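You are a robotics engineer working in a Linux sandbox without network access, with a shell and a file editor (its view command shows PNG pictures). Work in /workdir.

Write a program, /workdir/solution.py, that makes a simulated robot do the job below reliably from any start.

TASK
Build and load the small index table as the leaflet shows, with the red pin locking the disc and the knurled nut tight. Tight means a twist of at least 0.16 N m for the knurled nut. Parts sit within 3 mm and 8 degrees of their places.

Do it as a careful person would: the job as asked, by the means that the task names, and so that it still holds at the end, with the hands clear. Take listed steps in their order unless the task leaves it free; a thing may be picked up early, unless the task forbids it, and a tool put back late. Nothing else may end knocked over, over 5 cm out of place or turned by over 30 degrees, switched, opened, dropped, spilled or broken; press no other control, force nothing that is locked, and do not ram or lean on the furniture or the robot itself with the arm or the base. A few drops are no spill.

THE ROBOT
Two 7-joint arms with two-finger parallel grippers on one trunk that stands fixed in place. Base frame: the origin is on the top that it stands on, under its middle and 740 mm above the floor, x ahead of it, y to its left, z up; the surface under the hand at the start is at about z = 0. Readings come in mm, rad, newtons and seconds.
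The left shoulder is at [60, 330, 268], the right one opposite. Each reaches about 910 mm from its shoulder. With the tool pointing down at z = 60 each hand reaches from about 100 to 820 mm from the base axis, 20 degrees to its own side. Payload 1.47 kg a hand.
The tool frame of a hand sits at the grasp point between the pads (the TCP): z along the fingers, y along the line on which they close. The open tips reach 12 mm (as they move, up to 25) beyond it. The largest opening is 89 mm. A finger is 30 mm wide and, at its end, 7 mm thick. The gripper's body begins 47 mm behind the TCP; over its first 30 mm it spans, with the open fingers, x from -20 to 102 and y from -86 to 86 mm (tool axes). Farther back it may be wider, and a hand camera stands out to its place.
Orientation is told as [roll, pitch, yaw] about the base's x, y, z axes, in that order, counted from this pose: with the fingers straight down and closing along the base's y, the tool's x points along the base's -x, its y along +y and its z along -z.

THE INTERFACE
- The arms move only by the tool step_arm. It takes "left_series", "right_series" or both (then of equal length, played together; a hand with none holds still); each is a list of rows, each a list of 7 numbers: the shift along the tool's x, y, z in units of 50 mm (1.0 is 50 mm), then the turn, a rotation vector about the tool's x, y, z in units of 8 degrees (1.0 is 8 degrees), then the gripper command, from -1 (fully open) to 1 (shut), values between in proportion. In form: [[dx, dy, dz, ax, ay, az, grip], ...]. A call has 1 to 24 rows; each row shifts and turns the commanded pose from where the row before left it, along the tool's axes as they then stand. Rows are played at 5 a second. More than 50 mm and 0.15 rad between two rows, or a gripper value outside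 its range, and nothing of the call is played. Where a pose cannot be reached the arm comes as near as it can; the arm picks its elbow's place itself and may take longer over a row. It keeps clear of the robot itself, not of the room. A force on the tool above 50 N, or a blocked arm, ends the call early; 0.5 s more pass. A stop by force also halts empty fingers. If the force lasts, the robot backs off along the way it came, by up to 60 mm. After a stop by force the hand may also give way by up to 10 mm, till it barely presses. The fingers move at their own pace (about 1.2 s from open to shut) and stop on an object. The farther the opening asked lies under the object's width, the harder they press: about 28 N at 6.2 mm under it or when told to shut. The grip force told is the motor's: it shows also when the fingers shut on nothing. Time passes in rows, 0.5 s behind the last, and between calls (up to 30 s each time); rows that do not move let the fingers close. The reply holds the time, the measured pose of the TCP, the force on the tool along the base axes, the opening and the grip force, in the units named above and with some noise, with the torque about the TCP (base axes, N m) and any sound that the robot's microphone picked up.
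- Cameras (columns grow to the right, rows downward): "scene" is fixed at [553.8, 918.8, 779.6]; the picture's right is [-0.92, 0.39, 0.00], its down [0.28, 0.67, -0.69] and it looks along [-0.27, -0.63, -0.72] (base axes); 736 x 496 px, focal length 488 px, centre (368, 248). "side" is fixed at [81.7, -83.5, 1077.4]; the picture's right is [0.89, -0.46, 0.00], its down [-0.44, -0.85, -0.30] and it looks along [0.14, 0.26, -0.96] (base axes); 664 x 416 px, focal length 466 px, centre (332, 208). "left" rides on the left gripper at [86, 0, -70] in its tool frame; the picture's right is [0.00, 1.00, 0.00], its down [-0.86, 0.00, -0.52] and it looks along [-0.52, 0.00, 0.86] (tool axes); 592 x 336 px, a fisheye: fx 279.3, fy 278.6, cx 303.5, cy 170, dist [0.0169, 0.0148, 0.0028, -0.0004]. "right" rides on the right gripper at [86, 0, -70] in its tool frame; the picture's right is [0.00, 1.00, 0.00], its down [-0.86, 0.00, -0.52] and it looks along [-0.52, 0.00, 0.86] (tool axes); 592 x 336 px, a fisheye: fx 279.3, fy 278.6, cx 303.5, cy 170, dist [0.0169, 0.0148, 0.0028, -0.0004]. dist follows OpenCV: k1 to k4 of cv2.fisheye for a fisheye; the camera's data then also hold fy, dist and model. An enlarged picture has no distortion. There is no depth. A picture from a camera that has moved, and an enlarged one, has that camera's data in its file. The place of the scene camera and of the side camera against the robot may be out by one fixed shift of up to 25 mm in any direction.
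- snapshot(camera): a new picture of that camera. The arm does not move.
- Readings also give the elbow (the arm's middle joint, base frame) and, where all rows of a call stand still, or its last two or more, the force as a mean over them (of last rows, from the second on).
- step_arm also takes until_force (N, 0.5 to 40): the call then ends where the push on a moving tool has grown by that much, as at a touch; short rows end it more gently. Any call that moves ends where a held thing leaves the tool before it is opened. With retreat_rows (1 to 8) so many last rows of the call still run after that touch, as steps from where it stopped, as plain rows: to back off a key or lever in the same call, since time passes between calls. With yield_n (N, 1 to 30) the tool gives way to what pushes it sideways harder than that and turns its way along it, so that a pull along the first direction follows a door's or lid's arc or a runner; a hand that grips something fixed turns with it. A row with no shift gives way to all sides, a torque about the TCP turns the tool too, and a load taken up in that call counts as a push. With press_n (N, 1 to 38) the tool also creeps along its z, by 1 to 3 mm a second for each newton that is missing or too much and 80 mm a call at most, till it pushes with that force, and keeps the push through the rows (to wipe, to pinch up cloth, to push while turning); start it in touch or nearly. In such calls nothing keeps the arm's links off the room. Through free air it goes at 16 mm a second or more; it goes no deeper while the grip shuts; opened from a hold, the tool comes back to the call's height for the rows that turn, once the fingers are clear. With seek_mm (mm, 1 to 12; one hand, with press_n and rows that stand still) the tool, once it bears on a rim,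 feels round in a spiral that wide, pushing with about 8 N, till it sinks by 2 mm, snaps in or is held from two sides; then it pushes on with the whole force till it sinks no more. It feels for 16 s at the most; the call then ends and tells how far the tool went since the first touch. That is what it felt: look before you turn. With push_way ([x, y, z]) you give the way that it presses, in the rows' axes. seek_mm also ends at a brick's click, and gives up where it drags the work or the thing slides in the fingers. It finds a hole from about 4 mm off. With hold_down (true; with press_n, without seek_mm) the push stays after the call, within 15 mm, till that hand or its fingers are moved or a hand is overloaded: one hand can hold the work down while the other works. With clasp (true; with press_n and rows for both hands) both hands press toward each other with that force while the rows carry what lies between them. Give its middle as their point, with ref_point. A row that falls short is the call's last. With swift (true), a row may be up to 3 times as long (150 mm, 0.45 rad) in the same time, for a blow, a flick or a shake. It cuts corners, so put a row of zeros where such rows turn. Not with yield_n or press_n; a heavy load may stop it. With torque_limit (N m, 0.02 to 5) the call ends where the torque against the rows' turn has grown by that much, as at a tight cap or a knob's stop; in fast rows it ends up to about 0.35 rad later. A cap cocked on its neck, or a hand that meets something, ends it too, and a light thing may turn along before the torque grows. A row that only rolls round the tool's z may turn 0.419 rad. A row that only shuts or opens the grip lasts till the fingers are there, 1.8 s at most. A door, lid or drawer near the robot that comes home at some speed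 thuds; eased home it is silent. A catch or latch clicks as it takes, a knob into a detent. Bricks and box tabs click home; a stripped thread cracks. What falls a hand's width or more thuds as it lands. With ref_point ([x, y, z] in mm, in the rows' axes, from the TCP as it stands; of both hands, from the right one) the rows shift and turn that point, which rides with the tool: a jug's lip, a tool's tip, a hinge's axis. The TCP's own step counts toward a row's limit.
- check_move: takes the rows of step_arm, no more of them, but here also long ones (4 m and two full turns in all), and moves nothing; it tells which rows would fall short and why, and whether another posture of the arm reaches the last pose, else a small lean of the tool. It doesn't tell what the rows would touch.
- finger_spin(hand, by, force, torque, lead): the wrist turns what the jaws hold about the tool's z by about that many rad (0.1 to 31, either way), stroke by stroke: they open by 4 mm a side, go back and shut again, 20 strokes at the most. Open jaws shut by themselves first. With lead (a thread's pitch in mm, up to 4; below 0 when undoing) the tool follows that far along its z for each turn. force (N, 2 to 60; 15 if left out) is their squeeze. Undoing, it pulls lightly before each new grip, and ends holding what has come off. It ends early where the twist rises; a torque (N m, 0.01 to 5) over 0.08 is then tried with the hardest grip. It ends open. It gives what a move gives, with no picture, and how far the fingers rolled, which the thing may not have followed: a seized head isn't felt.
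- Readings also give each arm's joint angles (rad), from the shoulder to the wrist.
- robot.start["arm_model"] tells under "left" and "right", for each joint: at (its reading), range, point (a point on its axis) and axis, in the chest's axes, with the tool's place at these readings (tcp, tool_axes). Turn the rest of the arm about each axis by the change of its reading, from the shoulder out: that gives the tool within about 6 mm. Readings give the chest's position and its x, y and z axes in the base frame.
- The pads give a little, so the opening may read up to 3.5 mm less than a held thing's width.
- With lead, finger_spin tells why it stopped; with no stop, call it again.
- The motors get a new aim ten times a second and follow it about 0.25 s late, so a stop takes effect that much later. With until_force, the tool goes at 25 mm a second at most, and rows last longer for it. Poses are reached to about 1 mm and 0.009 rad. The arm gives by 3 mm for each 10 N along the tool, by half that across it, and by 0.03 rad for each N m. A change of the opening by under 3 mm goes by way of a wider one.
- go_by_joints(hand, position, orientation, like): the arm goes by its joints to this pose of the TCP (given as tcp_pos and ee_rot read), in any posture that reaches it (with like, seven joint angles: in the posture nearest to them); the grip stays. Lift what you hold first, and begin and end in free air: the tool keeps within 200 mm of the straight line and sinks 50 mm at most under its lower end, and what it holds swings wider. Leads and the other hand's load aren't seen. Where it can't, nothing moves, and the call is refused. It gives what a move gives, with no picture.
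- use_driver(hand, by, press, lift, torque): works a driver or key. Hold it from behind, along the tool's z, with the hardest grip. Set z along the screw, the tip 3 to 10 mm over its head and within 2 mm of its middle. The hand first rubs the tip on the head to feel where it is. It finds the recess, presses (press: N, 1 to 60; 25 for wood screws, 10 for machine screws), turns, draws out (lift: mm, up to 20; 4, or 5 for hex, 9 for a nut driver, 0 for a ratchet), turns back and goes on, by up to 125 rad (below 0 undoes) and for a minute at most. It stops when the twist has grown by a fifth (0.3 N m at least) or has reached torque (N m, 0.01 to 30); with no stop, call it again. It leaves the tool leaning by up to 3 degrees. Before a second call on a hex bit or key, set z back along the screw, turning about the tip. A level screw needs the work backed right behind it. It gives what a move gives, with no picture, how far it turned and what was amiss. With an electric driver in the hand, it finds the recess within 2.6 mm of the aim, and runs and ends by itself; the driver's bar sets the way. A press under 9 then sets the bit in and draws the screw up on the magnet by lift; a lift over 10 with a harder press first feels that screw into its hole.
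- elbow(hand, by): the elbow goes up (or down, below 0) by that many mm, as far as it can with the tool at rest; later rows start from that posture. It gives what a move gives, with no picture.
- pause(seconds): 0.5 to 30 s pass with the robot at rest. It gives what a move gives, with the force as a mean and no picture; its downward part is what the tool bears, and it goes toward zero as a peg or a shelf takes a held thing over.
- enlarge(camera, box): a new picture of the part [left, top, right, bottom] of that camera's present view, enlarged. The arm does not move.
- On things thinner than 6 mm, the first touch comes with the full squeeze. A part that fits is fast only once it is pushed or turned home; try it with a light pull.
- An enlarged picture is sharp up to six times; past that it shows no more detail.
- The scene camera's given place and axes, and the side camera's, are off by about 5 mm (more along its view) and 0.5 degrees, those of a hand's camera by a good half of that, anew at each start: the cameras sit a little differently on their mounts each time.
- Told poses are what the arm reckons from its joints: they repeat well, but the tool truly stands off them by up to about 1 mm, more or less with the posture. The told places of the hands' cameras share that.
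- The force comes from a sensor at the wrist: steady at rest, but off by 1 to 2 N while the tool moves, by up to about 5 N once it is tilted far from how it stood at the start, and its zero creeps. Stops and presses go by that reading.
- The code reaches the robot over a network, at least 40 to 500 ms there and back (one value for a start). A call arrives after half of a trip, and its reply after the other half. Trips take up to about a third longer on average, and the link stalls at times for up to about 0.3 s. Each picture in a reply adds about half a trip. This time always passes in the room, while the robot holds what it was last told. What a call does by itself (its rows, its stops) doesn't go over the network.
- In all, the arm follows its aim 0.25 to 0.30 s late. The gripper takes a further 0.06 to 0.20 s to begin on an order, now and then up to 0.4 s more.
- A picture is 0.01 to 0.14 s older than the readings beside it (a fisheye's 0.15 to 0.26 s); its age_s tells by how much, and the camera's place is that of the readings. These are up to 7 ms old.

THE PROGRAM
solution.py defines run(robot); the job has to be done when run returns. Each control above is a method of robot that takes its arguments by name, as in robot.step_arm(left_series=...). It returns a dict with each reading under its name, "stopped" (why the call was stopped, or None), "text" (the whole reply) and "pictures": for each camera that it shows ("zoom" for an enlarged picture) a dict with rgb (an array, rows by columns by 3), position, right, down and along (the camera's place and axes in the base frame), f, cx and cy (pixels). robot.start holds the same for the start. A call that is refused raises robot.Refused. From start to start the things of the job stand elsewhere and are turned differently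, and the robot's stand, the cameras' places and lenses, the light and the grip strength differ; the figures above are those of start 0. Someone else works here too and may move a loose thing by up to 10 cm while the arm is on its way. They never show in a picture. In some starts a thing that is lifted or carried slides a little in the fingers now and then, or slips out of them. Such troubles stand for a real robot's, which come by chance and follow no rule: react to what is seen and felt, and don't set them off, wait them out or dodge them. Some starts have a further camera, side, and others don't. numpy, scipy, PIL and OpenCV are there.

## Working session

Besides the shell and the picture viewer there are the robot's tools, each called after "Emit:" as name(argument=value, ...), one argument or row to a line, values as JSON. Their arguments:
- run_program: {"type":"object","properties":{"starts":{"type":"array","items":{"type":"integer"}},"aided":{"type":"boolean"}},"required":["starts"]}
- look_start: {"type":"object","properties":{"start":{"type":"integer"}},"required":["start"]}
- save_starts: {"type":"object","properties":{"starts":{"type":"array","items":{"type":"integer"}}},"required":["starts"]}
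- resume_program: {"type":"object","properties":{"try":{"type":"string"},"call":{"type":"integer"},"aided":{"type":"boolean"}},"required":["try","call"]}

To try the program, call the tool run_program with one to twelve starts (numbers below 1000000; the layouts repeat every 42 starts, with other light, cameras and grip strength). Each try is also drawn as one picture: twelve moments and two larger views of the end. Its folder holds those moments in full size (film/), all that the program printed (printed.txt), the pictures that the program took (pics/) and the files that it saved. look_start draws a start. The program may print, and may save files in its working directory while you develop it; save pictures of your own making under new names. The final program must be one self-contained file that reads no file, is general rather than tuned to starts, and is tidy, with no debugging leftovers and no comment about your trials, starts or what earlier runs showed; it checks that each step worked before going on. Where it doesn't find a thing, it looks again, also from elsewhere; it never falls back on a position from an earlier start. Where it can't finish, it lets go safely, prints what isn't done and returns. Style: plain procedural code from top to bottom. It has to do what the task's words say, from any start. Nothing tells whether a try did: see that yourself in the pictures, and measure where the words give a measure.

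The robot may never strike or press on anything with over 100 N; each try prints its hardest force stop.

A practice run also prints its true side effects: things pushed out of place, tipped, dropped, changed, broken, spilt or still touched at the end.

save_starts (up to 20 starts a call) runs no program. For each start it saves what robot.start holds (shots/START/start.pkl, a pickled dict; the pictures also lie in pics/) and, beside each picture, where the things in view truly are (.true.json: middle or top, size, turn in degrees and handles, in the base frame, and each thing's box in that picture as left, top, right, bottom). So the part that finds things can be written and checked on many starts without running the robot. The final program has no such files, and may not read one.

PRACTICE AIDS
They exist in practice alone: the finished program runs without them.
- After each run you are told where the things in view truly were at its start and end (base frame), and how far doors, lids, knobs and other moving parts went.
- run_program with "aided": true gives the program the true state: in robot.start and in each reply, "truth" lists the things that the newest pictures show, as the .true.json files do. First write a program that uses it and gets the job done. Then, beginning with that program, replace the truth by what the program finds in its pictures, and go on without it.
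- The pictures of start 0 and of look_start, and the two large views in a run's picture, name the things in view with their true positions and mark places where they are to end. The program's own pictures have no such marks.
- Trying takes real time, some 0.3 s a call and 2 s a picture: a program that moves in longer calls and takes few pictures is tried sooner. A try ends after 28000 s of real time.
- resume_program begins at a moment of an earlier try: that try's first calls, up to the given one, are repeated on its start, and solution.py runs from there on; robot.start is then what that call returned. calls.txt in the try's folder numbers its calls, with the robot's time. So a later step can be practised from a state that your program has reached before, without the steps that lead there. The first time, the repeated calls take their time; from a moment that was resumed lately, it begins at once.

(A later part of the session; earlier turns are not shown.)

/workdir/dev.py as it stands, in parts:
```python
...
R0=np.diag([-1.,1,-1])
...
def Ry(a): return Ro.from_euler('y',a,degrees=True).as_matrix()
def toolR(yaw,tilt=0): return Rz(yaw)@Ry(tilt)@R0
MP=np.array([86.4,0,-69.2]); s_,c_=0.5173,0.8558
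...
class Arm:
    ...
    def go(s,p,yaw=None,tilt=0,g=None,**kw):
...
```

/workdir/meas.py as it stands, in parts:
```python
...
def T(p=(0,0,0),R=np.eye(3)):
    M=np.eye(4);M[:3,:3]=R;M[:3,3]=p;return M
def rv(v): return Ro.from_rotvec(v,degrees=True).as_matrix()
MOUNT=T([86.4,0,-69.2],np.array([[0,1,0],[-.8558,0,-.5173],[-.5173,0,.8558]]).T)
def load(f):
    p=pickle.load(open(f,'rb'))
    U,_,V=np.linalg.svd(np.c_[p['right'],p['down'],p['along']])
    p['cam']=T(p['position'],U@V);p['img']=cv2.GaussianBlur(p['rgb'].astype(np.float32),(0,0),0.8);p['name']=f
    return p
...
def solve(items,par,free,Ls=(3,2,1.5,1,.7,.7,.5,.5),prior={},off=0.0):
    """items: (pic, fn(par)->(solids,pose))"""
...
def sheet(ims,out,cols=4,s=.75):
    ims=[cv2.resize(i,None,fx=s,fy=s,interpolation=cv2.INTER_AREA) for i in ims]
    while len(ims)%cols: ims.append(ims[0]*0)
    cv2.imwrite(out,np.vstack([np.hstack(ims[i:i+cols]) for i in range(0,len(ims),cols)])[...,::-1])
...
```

View /workdir/pics/a.png

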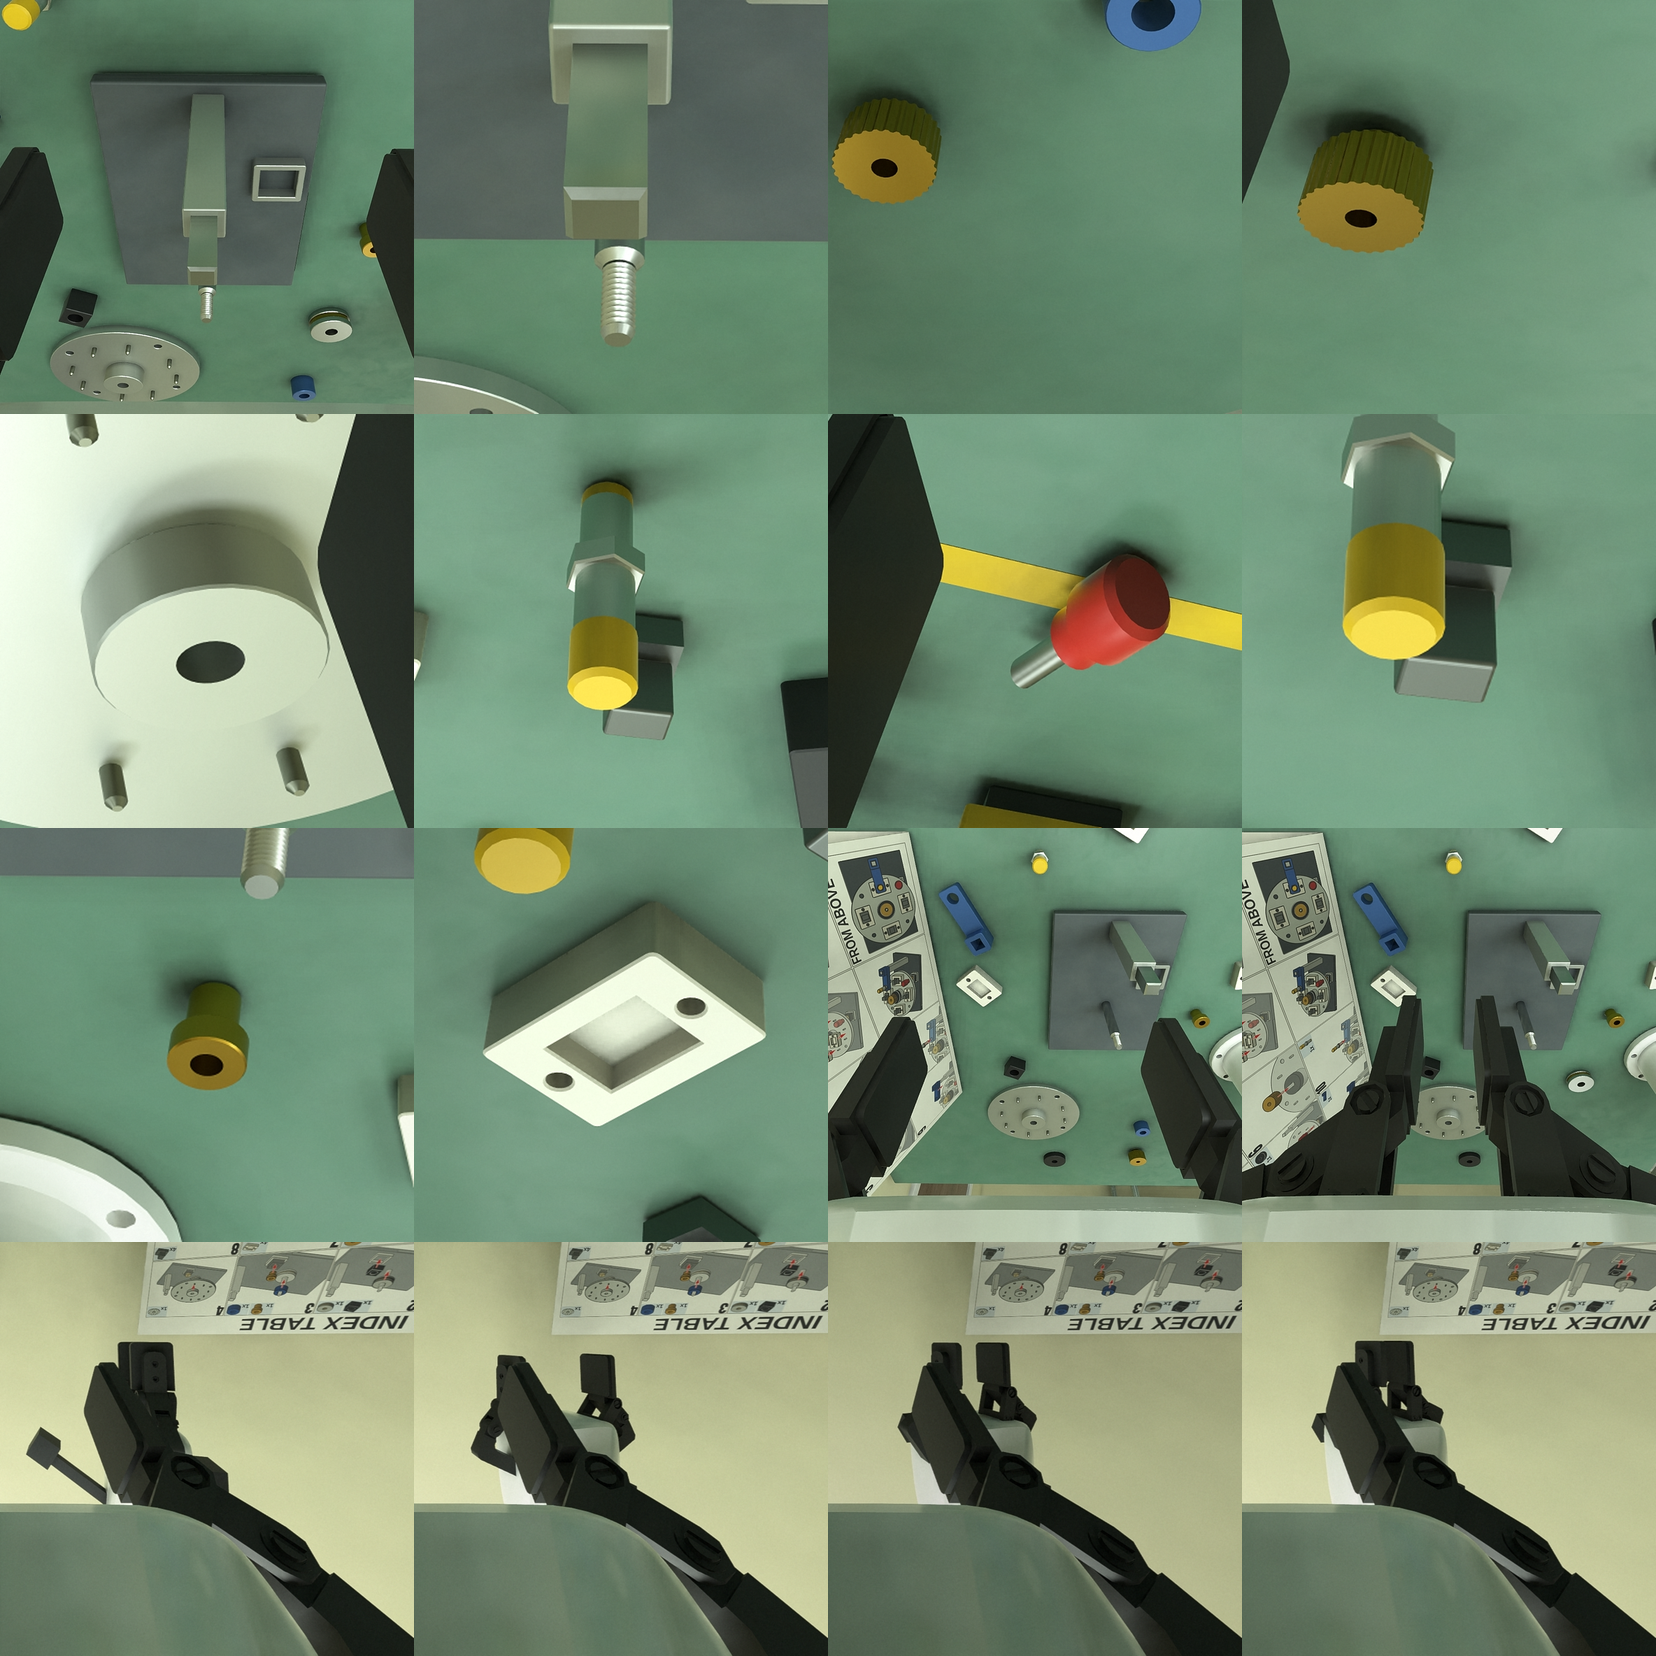

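```bash
cd /workdir; cat > m2.py <<'E'
from meas import *
exec(open('m1.py').read().split("pics=")[0])
def L(*pats): return [load(f) for pat in pats for f in sorted(glob.glob('runs/00[689]_start0/'+pat+'.pkl'))]
q=json.load(open('q_base.json'));q.update(a=-90,mx=2.5,my=0,mz=-3,ra=0,rb=0,rc=0)
pics=L('base_*','spindle_[0-9ac]*','socket_*','post_*')
items=[(p,base) for p in pics]
solve(items,q,['x','y','a','mx','my','mz','ra','rb','rc'],Ls=(3,2,2),prior=dict(ra=.1,rb=.1,rc=.1))
solve(items,q,[k for k in q if k not in('z4',)],Ls=(2,1.5,1,.7,.5,.5))
json.dump(q,open('q_base2.json','w'))
q2=dict(q);solve(items,q2,[k for k in q if k not in('z4',)],Ls=(.7,.5,.5),off=.5)
E
python3 m2.py
```

```text
n 6152 med 0.287 x=304.95 y=204.67 a=-90.28 mx=2.50 my=1.12 mz=-2.80 ra=0.02 rb=-0.24 rc=-0.08
n 6104 med 0.173 x=304.90 y=204.71 a=-90.31 mx=2.39 my=1.02 mz=-1.62 ra=-0.14 rb=-0.21 rc=-0.07 lx=217.76 ly=148.11 h=16.01 so=35.47 si=27.47 sh=23.58 sx=29.64 sy=-49.39 d1=11.88 z1=73.72 px=-20.06 d2=5.85 z2=91.79 w1=19.24 z3=105.82 qx=92.17 w2=12.02
n 6108 med 0.157 x=304.91 y=204.74 a=-90.28 mx=2.49 my=0.84 mz=-1.54 ra=-0.14 rb=-0.20 rc=-0.09 lx=217.62 ly=148.07 h=16.12 so=35.32 si=27.60 sh=23.93 sx=29.63 sy=-49.36 d1=11.87 z1=73.76 px=-20.02 d2=5.85 z2=91.84 w1=19.18 z3=105.80 qx=92.19 w2=12.02
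```

```bash
cd /workdir; cat > m3.py <<'E'
from meas import *
import sys
def L(*pats): return [load(f) for pat in pats for f in sorted(glob.glob('runs/00[689]_start0/'+pat+'.pkl')) if not(f.startswith('runs/006') and pat[:4]!='disc')]
Q=json.load(open('q_base2.json'));M={k:Q[k] for k in('mx','my','mz','ra','rb','rc')}
def fl(q): return T([q['x'],q['y'],q['z']],rv([0,0,q.get('a',0)]))
out=[]
def do(name,pats,fn,q,fixed=(),Ls=(2.5,2,1.5,1,.7,.5,.5),show=(0,-1)):
    pics=L(*pats);q.setdefault('z',0);fr=[k for k in q if k not in fixed];q.update(M)
    items=[(p,fn) for p in pics]
    print(name,len(pics),end=' ')
    import io,contextlib
    with contextlib.redirect_stdout(io.StringIO()): solve(items,q,[k for k in fr if k in 'xya'],Ls=(4,3,2),off=.5)
    ims=solve(items,q,fr,Ls=Ls,off=.5);out.extend(ims[i] for i in show)
do('block',['block_*'],lambda q:([('b',q['l'],q['l'],0,20,0,0,'tbvs'),('o',q['d'],0,0,20,0,0,'t')],fl(q)),dict(x=432,y=362,a=153,l=26,d=15),show=(0,))
do('cover',['cover_*'],lambda q:([('o',q['D'],0,0,9,0,0,'tbvs'),('o',q['d'],0,0,9,0,0,'t')],fl(q)),dict(x=356,y=669,D=48,d=13),show=(0,))
do('spacer',['spacer_*'],lambda q:([('o',q['D'],0,0,16,0,0,'tbvs'),('o',q['d'],0,0,16,0,0,'t')],fl(q)),dict(x=193,y=538,D=28,d=13),show=(-1,))
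do('bearing',['bearing_*'],lambda q:([('o',q['D'],0,0,14,0,0,'tbs'),('o',q['d'],0,0,14,0,0,'t')],fl(q)),dict(x=182,y=396,D=42,d=13),show=(-1,))
do('bush',['bush_*'],lambda q:([('o',q['D'],0,q['h'],22,0,0,'tbvs'),('o',q['d'],0,0,22,0,0,'t'),('o',q['s'],0,0,q['h'],0,0,'bvs')],fl(q)),dict(x=170,y=251,D=21,d=9,s=14,h=13),show=(-1,))
do('nest',['nest_*'],lambda q:([('b',q['l'],q['w'],0,13,0,0,'tbs'),('b',q['pl'],q['pw'],0,13,0,0,'t')]+[('o',q['d'],0,0,13,g*q['e'],0,'t') for g in(-1,1)],fl(q)),dict(x=313,y=-6,a=152,l=50,w=36,pl=26,pw=20,d=6,e=19),show=(-1,))
do('piece',['piece_[0-9c]*'],lambda q:([('b',q['l'],q['w'],0,q['h'],0,0,'tbvs'),('b',q['tl'],q['tw'],q['h'],22,q['ox'],q['oy'],'tbvs')],fl(q)),dict(x=395,y=-22,a=70,l=25,w=19,h=7,tl=11,tw=15,ox=0,oy=0),show=(0,-1))
do('arm',['arm_*'],lambda q:([('b',80,q['w'],0,q['h'],0,0,'tbs'),('b',q['l'],q['w'],q['h'],25,q['e'],0,'ts'),('b',q['s'],q['s'],0,25,q['e'],0,'t'),('o',q['d'],0,0,q['h'],q['f'],0,'t')],fl(q)),dict(x=479,y=105,a=116,w=24,h=13,l=24,e=28,s=13,d=13,f=-29),show=(0,-1))
def disc(q):
    s=[('o',q['D'],0,0,q['h'],0,0,'tbs'),('o',q['H'],0,q['h'],22,0,0,'tbvs'),('o',q['d'],0,0,22,0,0,'t')]
    for k in range(4):
        R=rv([0,0,90*k]);s.append(('o',q['hd'],0,0,q['h'],*(R@[q['hr'],q['hr'],0])[:2],'t'))
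        for g in(-1,1): s.append(('o',q['pd'],0,q['h'],q['pz'],*(R@[q['pr'],g*q['pe'],0])[:2],'vs'));s.append(('o',2,0,0,q['pt'],*(R@[q['pr'],g*q['pe'],0])[:2],'t'))
    return s,fl(q)
do('disc',['disc_*'],disc,dict(x=402,y=498,a=99,D=170,h=8,H=40,d=13,hd=9.5,hr=49.5,pd=5,pz=15,pr=55,pe=19,pt=17),show=(0,-1))
def back(f,u,z):
    p=load(f);cam=p['cam']@np.linalg.inv(MOUNT)@T([M['mx'],M['my'],M['mz']])@MOUNT@T(R=rv([M['ra'],M['rb'],M['rc']]));d=cam[:3,:3]@[(u[0]-p['cx'])/p['f'],(u[1]-p['cy'])/p['f'],1];return cam[:3,3]+d*(z-cam[2,3])/d[2]
n=back('runs/009_start0/nut_a.pkl',(80,240),15);print(n)
do('nut',['nut_[ab]'],lambda q:([('o',q['D'],0,0,q['h'],0,0,'tbvs'),('o',q['d'],0,0,q['h'],0,0,'t')],fl(q)),dict(x=n[0],y=n[1],D=32,d=8,h=15),fixed=('z',),show=(-1,))
do('sensor',['sensor_*'],lambda q:([('o',q['d'],0,0,q['h1'],0,0,'bvs'),('o',q['n'],0,q['h1'],q['h2'],0,0,'s'),('o',q['d'],0,q['h2'],q['h3'],0,0,'vs'),('o',q['c'],0,q['h3'],q['h4'],0,0,'tbvs'),('o',q['e'],0,q['h4'],q['h5'],0,0,'t')],fl(q)),dict(x=400,y=34,d=12,n=17,h1=20,h2=24,h3=40,c=13,h4=52,h5=53.5,e=10),fixed=('z','n','h1','h2'),show=(0,-1))
do('holder',['holder_*'],lambda q:([('b',q['l'],q['w'],0,q['h'],0,0,'tbs'),('o',q['d1'],0,0,q['h'],q['e1'],0,'t'),('o',q['d2'],0,0,q['h'],q['e2'],0,'t')],fl(q)),dict(x=458,y=-70,a=90,l=80,w=40,h=20,d1=13,e1=-20,d2=9,e2=20),fixed=('z',),show=(0,))
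sheet(out,'pics/a.png',4,.7)
E
python3 m3.py
```

```text
block 3 n 391 med 0.109 x=432.23 y=361.70 a=153.54 l=25.69 d=15.83 z=1.13
cover 3 n 402 med 0.097 x=355.92 y=668.76 D=47.71 d=12.68 z=1.46
spacer 4 n 544 med 0.107 x=192.67 y=538.93 D=27.92 d=12.70 z=1.05
bearing 3 n 329 med 0.066 x=181.72 y=396.09 D=40.92 d=12.66 z=1.20
bush 3 n 505 med 0.139 x=170.31 y=250.74 D=20.89 d=8.65 s=13.99 h=14.55 z=0.91
nest 4 n 744 med 0.077 x=311.96 y=-6.38 a=151.59 l=49.98 w=36.08 pl=25.98 pw=20.06 d=5.87 e=19.01 z=0.82
piece 4 n 722 med 0.11 x=393.80 y=-22.50 a=69.56 l=25.17 w=18.78 h=7.93 tl=11.15 tw=15.49 ox=-0.03 oy=0.01 z=1.07
arm 3 n 583 med 0.084 x=478.81 y=104.97 a=116.45 w=23.37 h=12.91 l=23.77 e=27.61 s=12.77 d=13.62 f=-28.47 z=0.76
disc 4 n 3351 med 0.232 x=402.02 y=498.00 a=98.99 D=169.36 h=7.98 H=42.70 d=12.54 hd=9.34 hr=49.49 pd=4.74 pz=15.00 pr=56.04 pe=19.01 pt=16.75 z=1.59
[178.79 646.08  15.  ]
nut 2 n 161 med 0.048 x=178.82 y=645.82 D=35.47 d=8.95 h=15.29
sensor 4 n 688 med 0.197 x=395.72 y=35.69 d=11.78 h3=37.26 c=14.01 h4=48.11 h5=49.44 e=11.74
holder 4 n 126 med 0.175 x=458.88 y=-71.33 a=89.50 l=80.50 w=39.62 h=20.42 d1=13.00 e1=-20.00 d2=20.75 e2=15.45
```

View /workdir/pics/a.png

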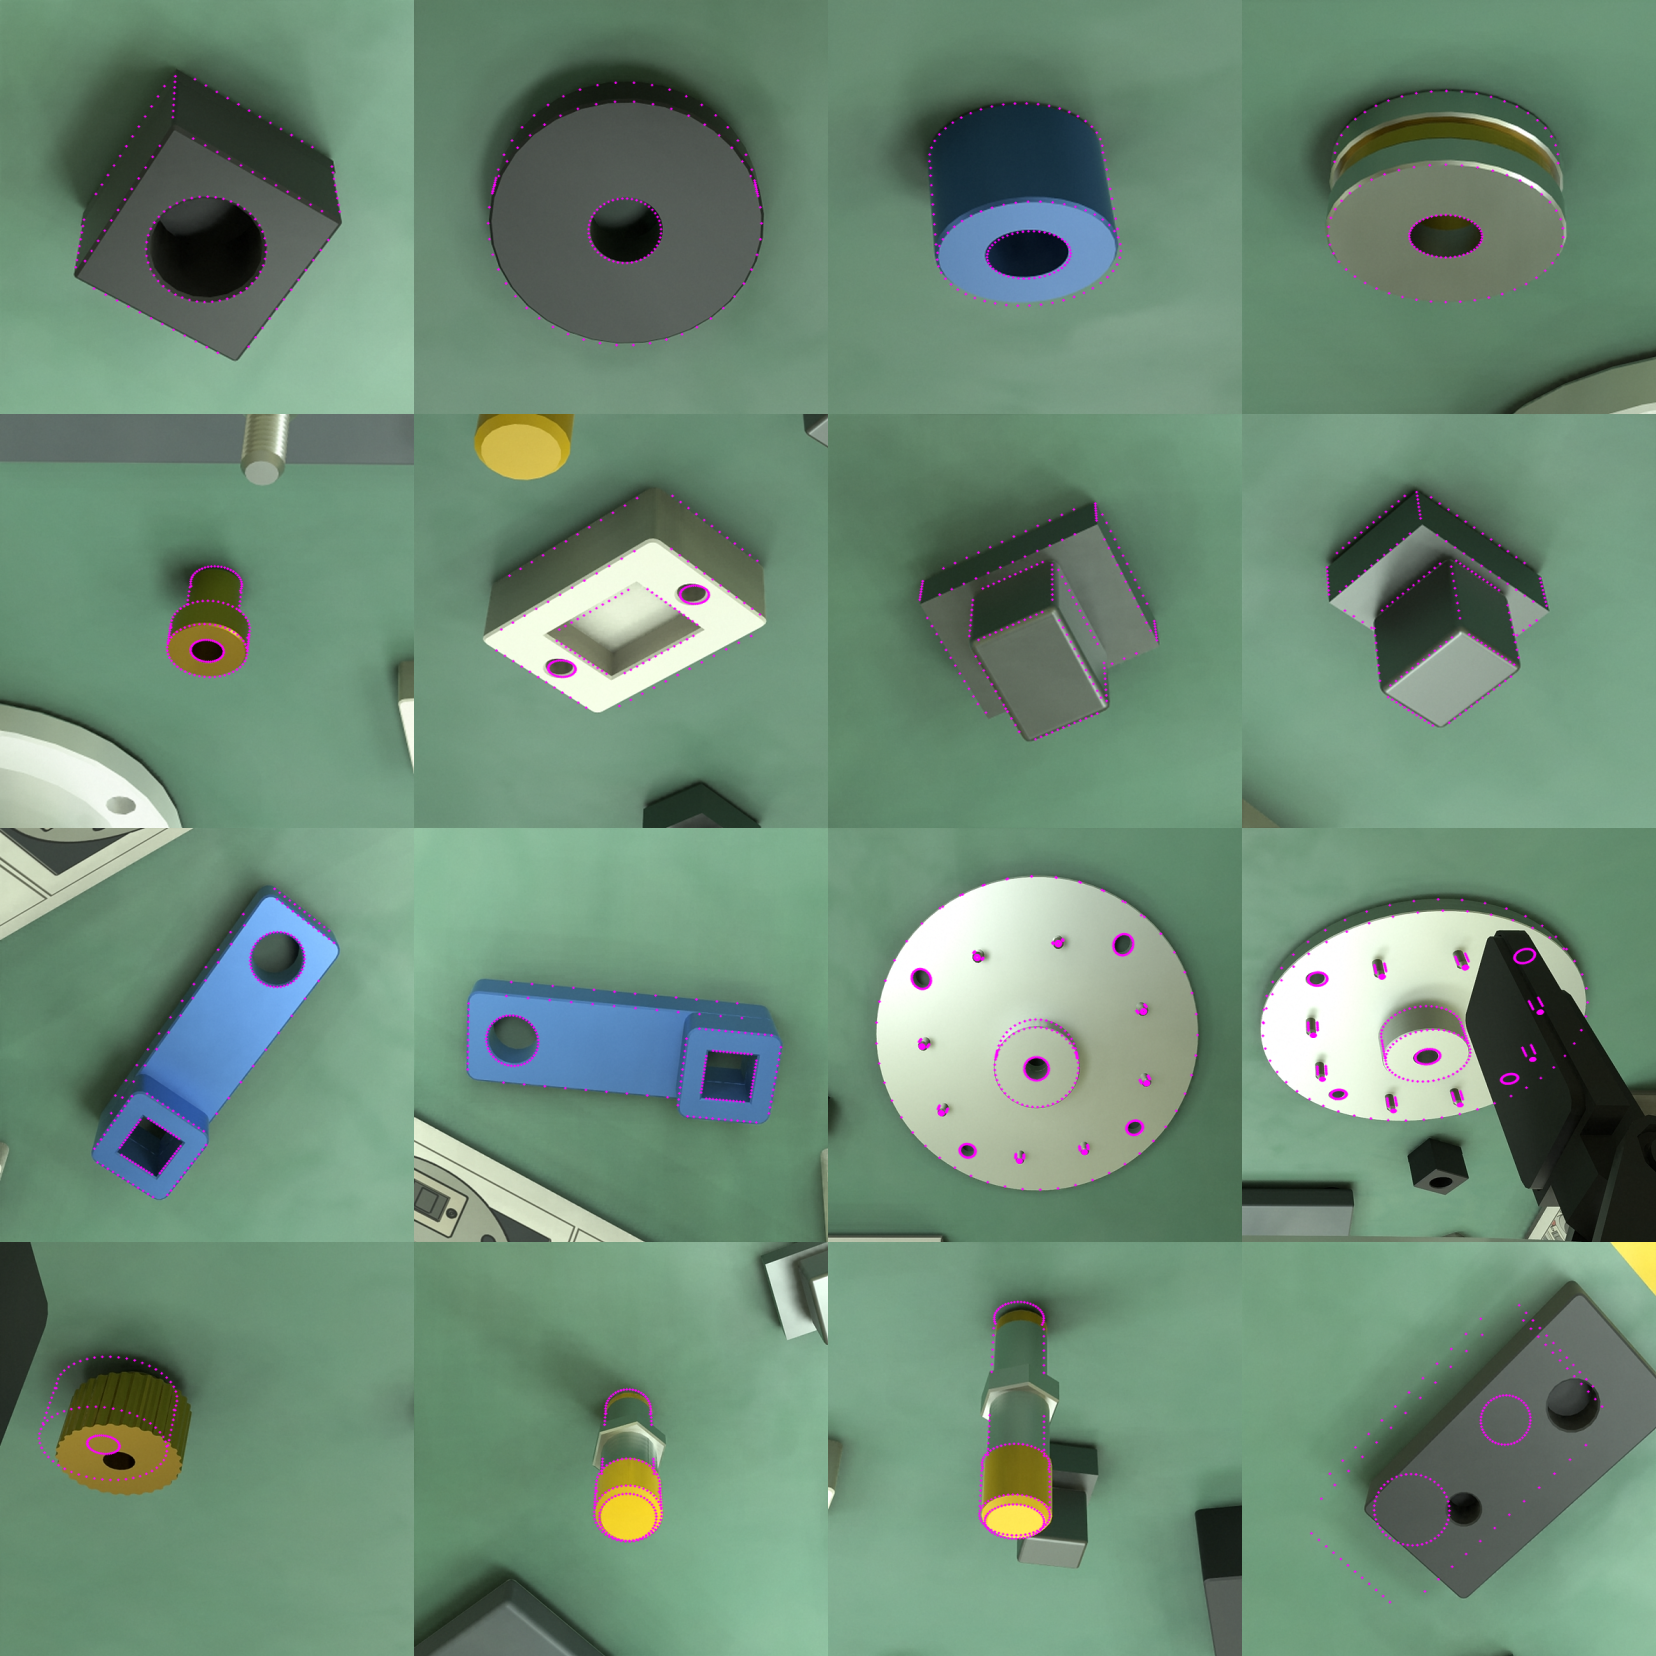

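```bash
cd /workdir; cat > m4.py <<'E'
src=open('m3.py').read()
exec(src.split("do('block'")[0]); exec('def back'+src.split("def back")[1].split("n=back")[0])
def tri(obs):
    A=0;b=0
    for f,u in obs:
        a=back('runs/'+f+'.pkl',u,0);d=back('runs/'+f+'.pkl',u,10)-a;d/=np.linalg.norm(d);M_=np.eye(3)-np.outer(d,d);A=A+M_;b=b+M_@a
    return np.linalg.solve(A,b)
n=tri([('009_start0/nut_a',(80,240)),('009_start0/nut_b',(169,312))]);print(n)
do('nut',['nut_[ab]'],lambda q:([('o',q['D'],0,q['b'],q['h'],0,0,'tbvs'),('o',q['d'],0,0,q['h'],0,0,'t')],fl(q)),dict(x=n[0],y=n[1],z=1,D=34,d=8.5,h=n[2]-1,b=n[2]-16),fixed=('z',),show=(0,-1))
a=tri([('008_start0/pin_60',(79,310)),('008_start0/pin_180',(420,142))]);b=tri([('008_start0/pin_60',(362,420)),('008_start0/pin_180',(150,330))]);print(a,b)
u=b-a;az=np.degrees(np.arctan2(u[1],u[0]))
def pin(q):
    s=[('o',q['d'],0,q['c'],q['l1'],0,0,'bvs'),('o',q['e'],0,0,1,0,0,'b'),('o',q['n'],0,q['l1'],q['l2'],0,0,'bvs'),('o',q['D'],0,q['l3'],q['l4'],0,0,'tbvs'),('o',q['E'],0,q['l4'],q['l5'],0,0,'ts')]
    return s,T([q['x'],q['y'],q['z']],rv([0,0,q['a']])@rv([0,90+q['t'],0]))
do('pin',['pin_*'],pin,dict(x=a[0],y=a[1],z=12,a=az,t=0,d=8,c=2.5,e=4,l1=26,n=16,l2=32,l3=36,D=22,l4=52,E=18,l5=54),show=(0,1,2,3),Ls=(3,3,2.5,2,1.5,1,1,.7,.5))
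h=back('runs/008_start0/holder_60.pkl',(228,275),21);print(h)
do('holder',['holder_[0-9]*'],lambda q:([('b',q['l'],q['w'],0,q['h'],0,0,'tbs'),('o',q['d1'],0,0,q['h'],q['e1'],0,'t'),('o',q['d2'],0,0,q['h'],q['e2'],0,'t')],fl(q)),dict(x=h[0],y=h[1],z=1,a=90,l=80,w=44,h=20,d1=13,e1=-20,d2=9,e2=20),fixed=('z',),show=(0,2))
for f,u in(('009_start0/sensor_c',(222,222)),):pass
sheet(out,'pics/a.png',4,.7)
E
python3 m4.py
```

```text
[184.46 640.14  22.41]
nut 2 n 276 med 0.109 x=184.41 y=639.93 D=33.85 d=8.53 h=21.49 b=6.66
[ 312.31 -168.43   12.8 ] [ 333.17 -123.26   14.43]
pin 4 n 934 med 0.128 x=311.77 y=-169.07 z=12.42 a=63.23 t=-0.43 d=6.80 c=2.12 e=4.13 l1=24.06 n=16.11 l2=32.00 l3=33.98 D=21.98 l4=48.22 E=17.86 l5=50.21
[448.52 -85.97  21.  ]
holder 3 n 476 med 0.101 x=448.98 y=-85.70 a=89.84 l=80.13 w=39.59 h=18.98 d1=13.93 e1=-20.41 d2=9.67 e2=19.74
```

View /workdir/pics/a.png

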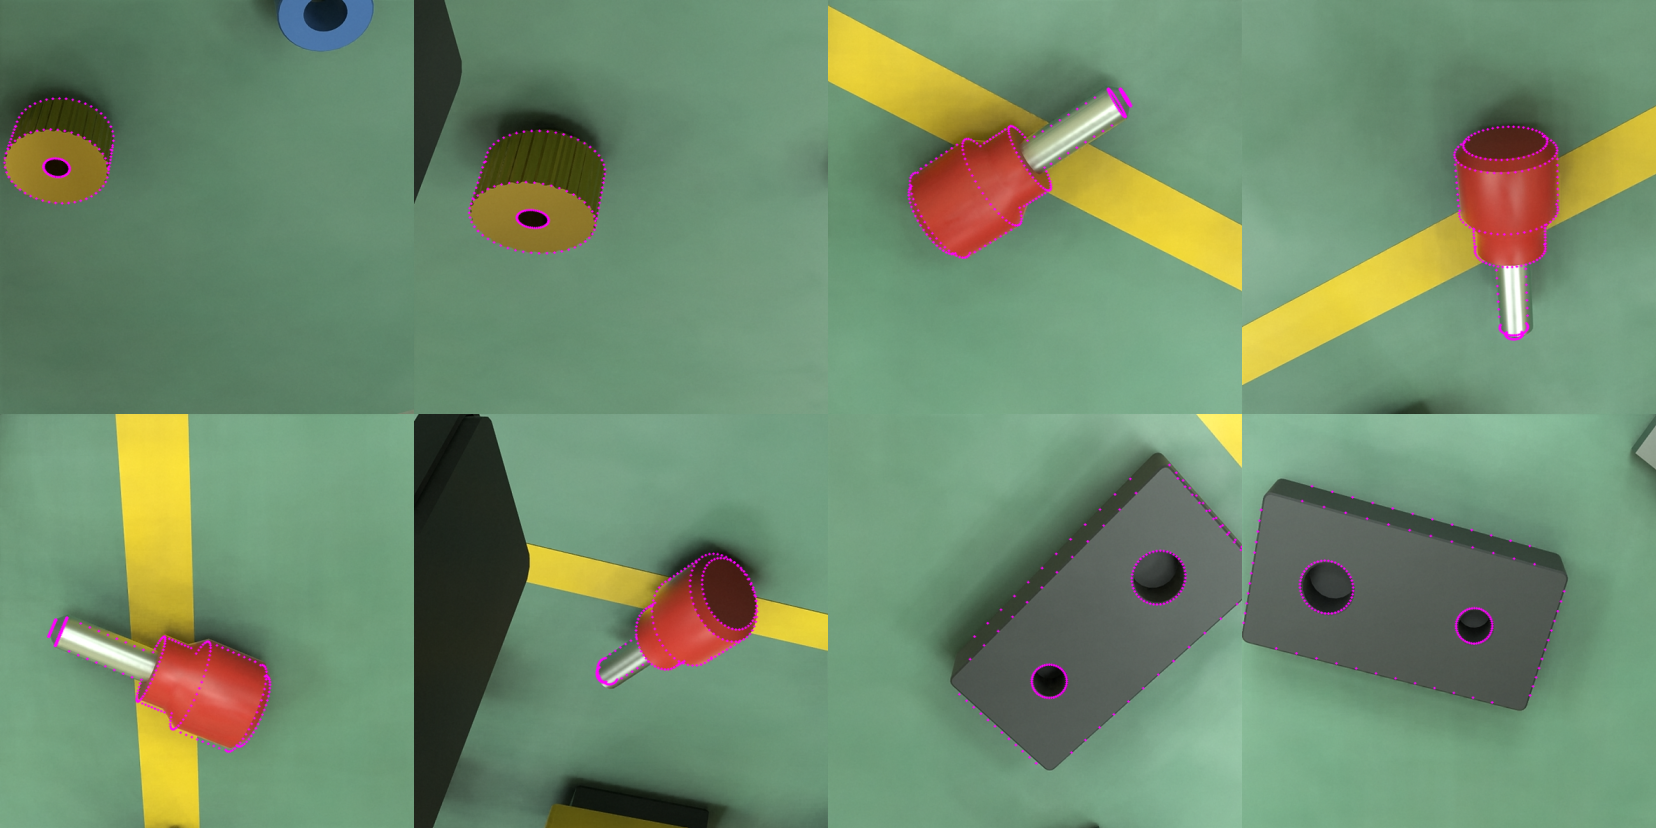

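```bash
cd /workdir
cat > solution.py <<'E'
import sys; sys.path.insert(0,'/workdir')
from dev import *
def run(robot):
    L=Arm(robot,'left');R=Arm(robot,'right')
    def station(A,y,yaw,k):
        Rt=toolR(yaw,-20 if Ry(-20)@R0@[1,0,0]@[0,0,1]>0 else 20)
        t=-20 if Ry(-20)@R0@[1,0,0]@[0,0,1]>0 else 20
        A.go(np.array([340,y,500])-Rt@MP,yaw,t)
        A.go(A.p,yaw,t)
        for j,box in enumerate(([112,0,332,220],[275,0,495,220])):
            p=robot.enlarge(camera=A.h,box=box)['pictures']['zoom'];p['hand']=A.h
            pickle.dump(p,open(f'sv_{k}_{j}.pkl','wb'))
        print(A.h,y,A.r[A.h+'_joint angles'],A.r[A.h+'_elbow'],t)
    L.go([max(L.p[0],250),max(L.p[1],330),420],90);R.go([300,-400,420],-90)
    robot.elbow(hand='left',by=200);robot.elbow(hand='right',by=200)
    for k,y in enumerate((290,540,790)): station(L,y,90,k)
    L.go([200,650,420],150,0)
    for k,y in enumerate((-480,-220,40)): station(R,y,-90,k+3)
    R.go([200,-600,420],-150,0)
    if 'side' in robot.start['pictures']:
        s=robot.start['pictures']['side']
        if s['position'][1]>700 and s['position'][2]<600:
            P=np.array([330,480,220.]);v=P-s['position'];az=np.degrees(np.arctan2(v[1],v[0]))%360
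            for n,yaw,g in(('a',az,-1),('b',az,0),('c',az,.7),('d',az-90,0)):
                L.go(P,yaw,0,g)
                d=P+[0,0,110]-s['position'];u=np.array([d@s['right'],d@s['down']])/(d@s['along'])*s['f']+[s['cx'],s['cy']];h=160/np.linalg.norm(d)*s['f']
                p=robot.enlarge(camera='side',box=[int(max(0,u[0]-h)),int(max(0,u[1]-h)),int(u[0]+h),int(u[1]+h)])['pictures']['zoom'];p['cmd']=(L.p,L.R);p['w']=L.r['left_width']
                pickle.dump(p,open(f'gr_{n}.pkl','wb'))
E
```

```text
(no output)
```

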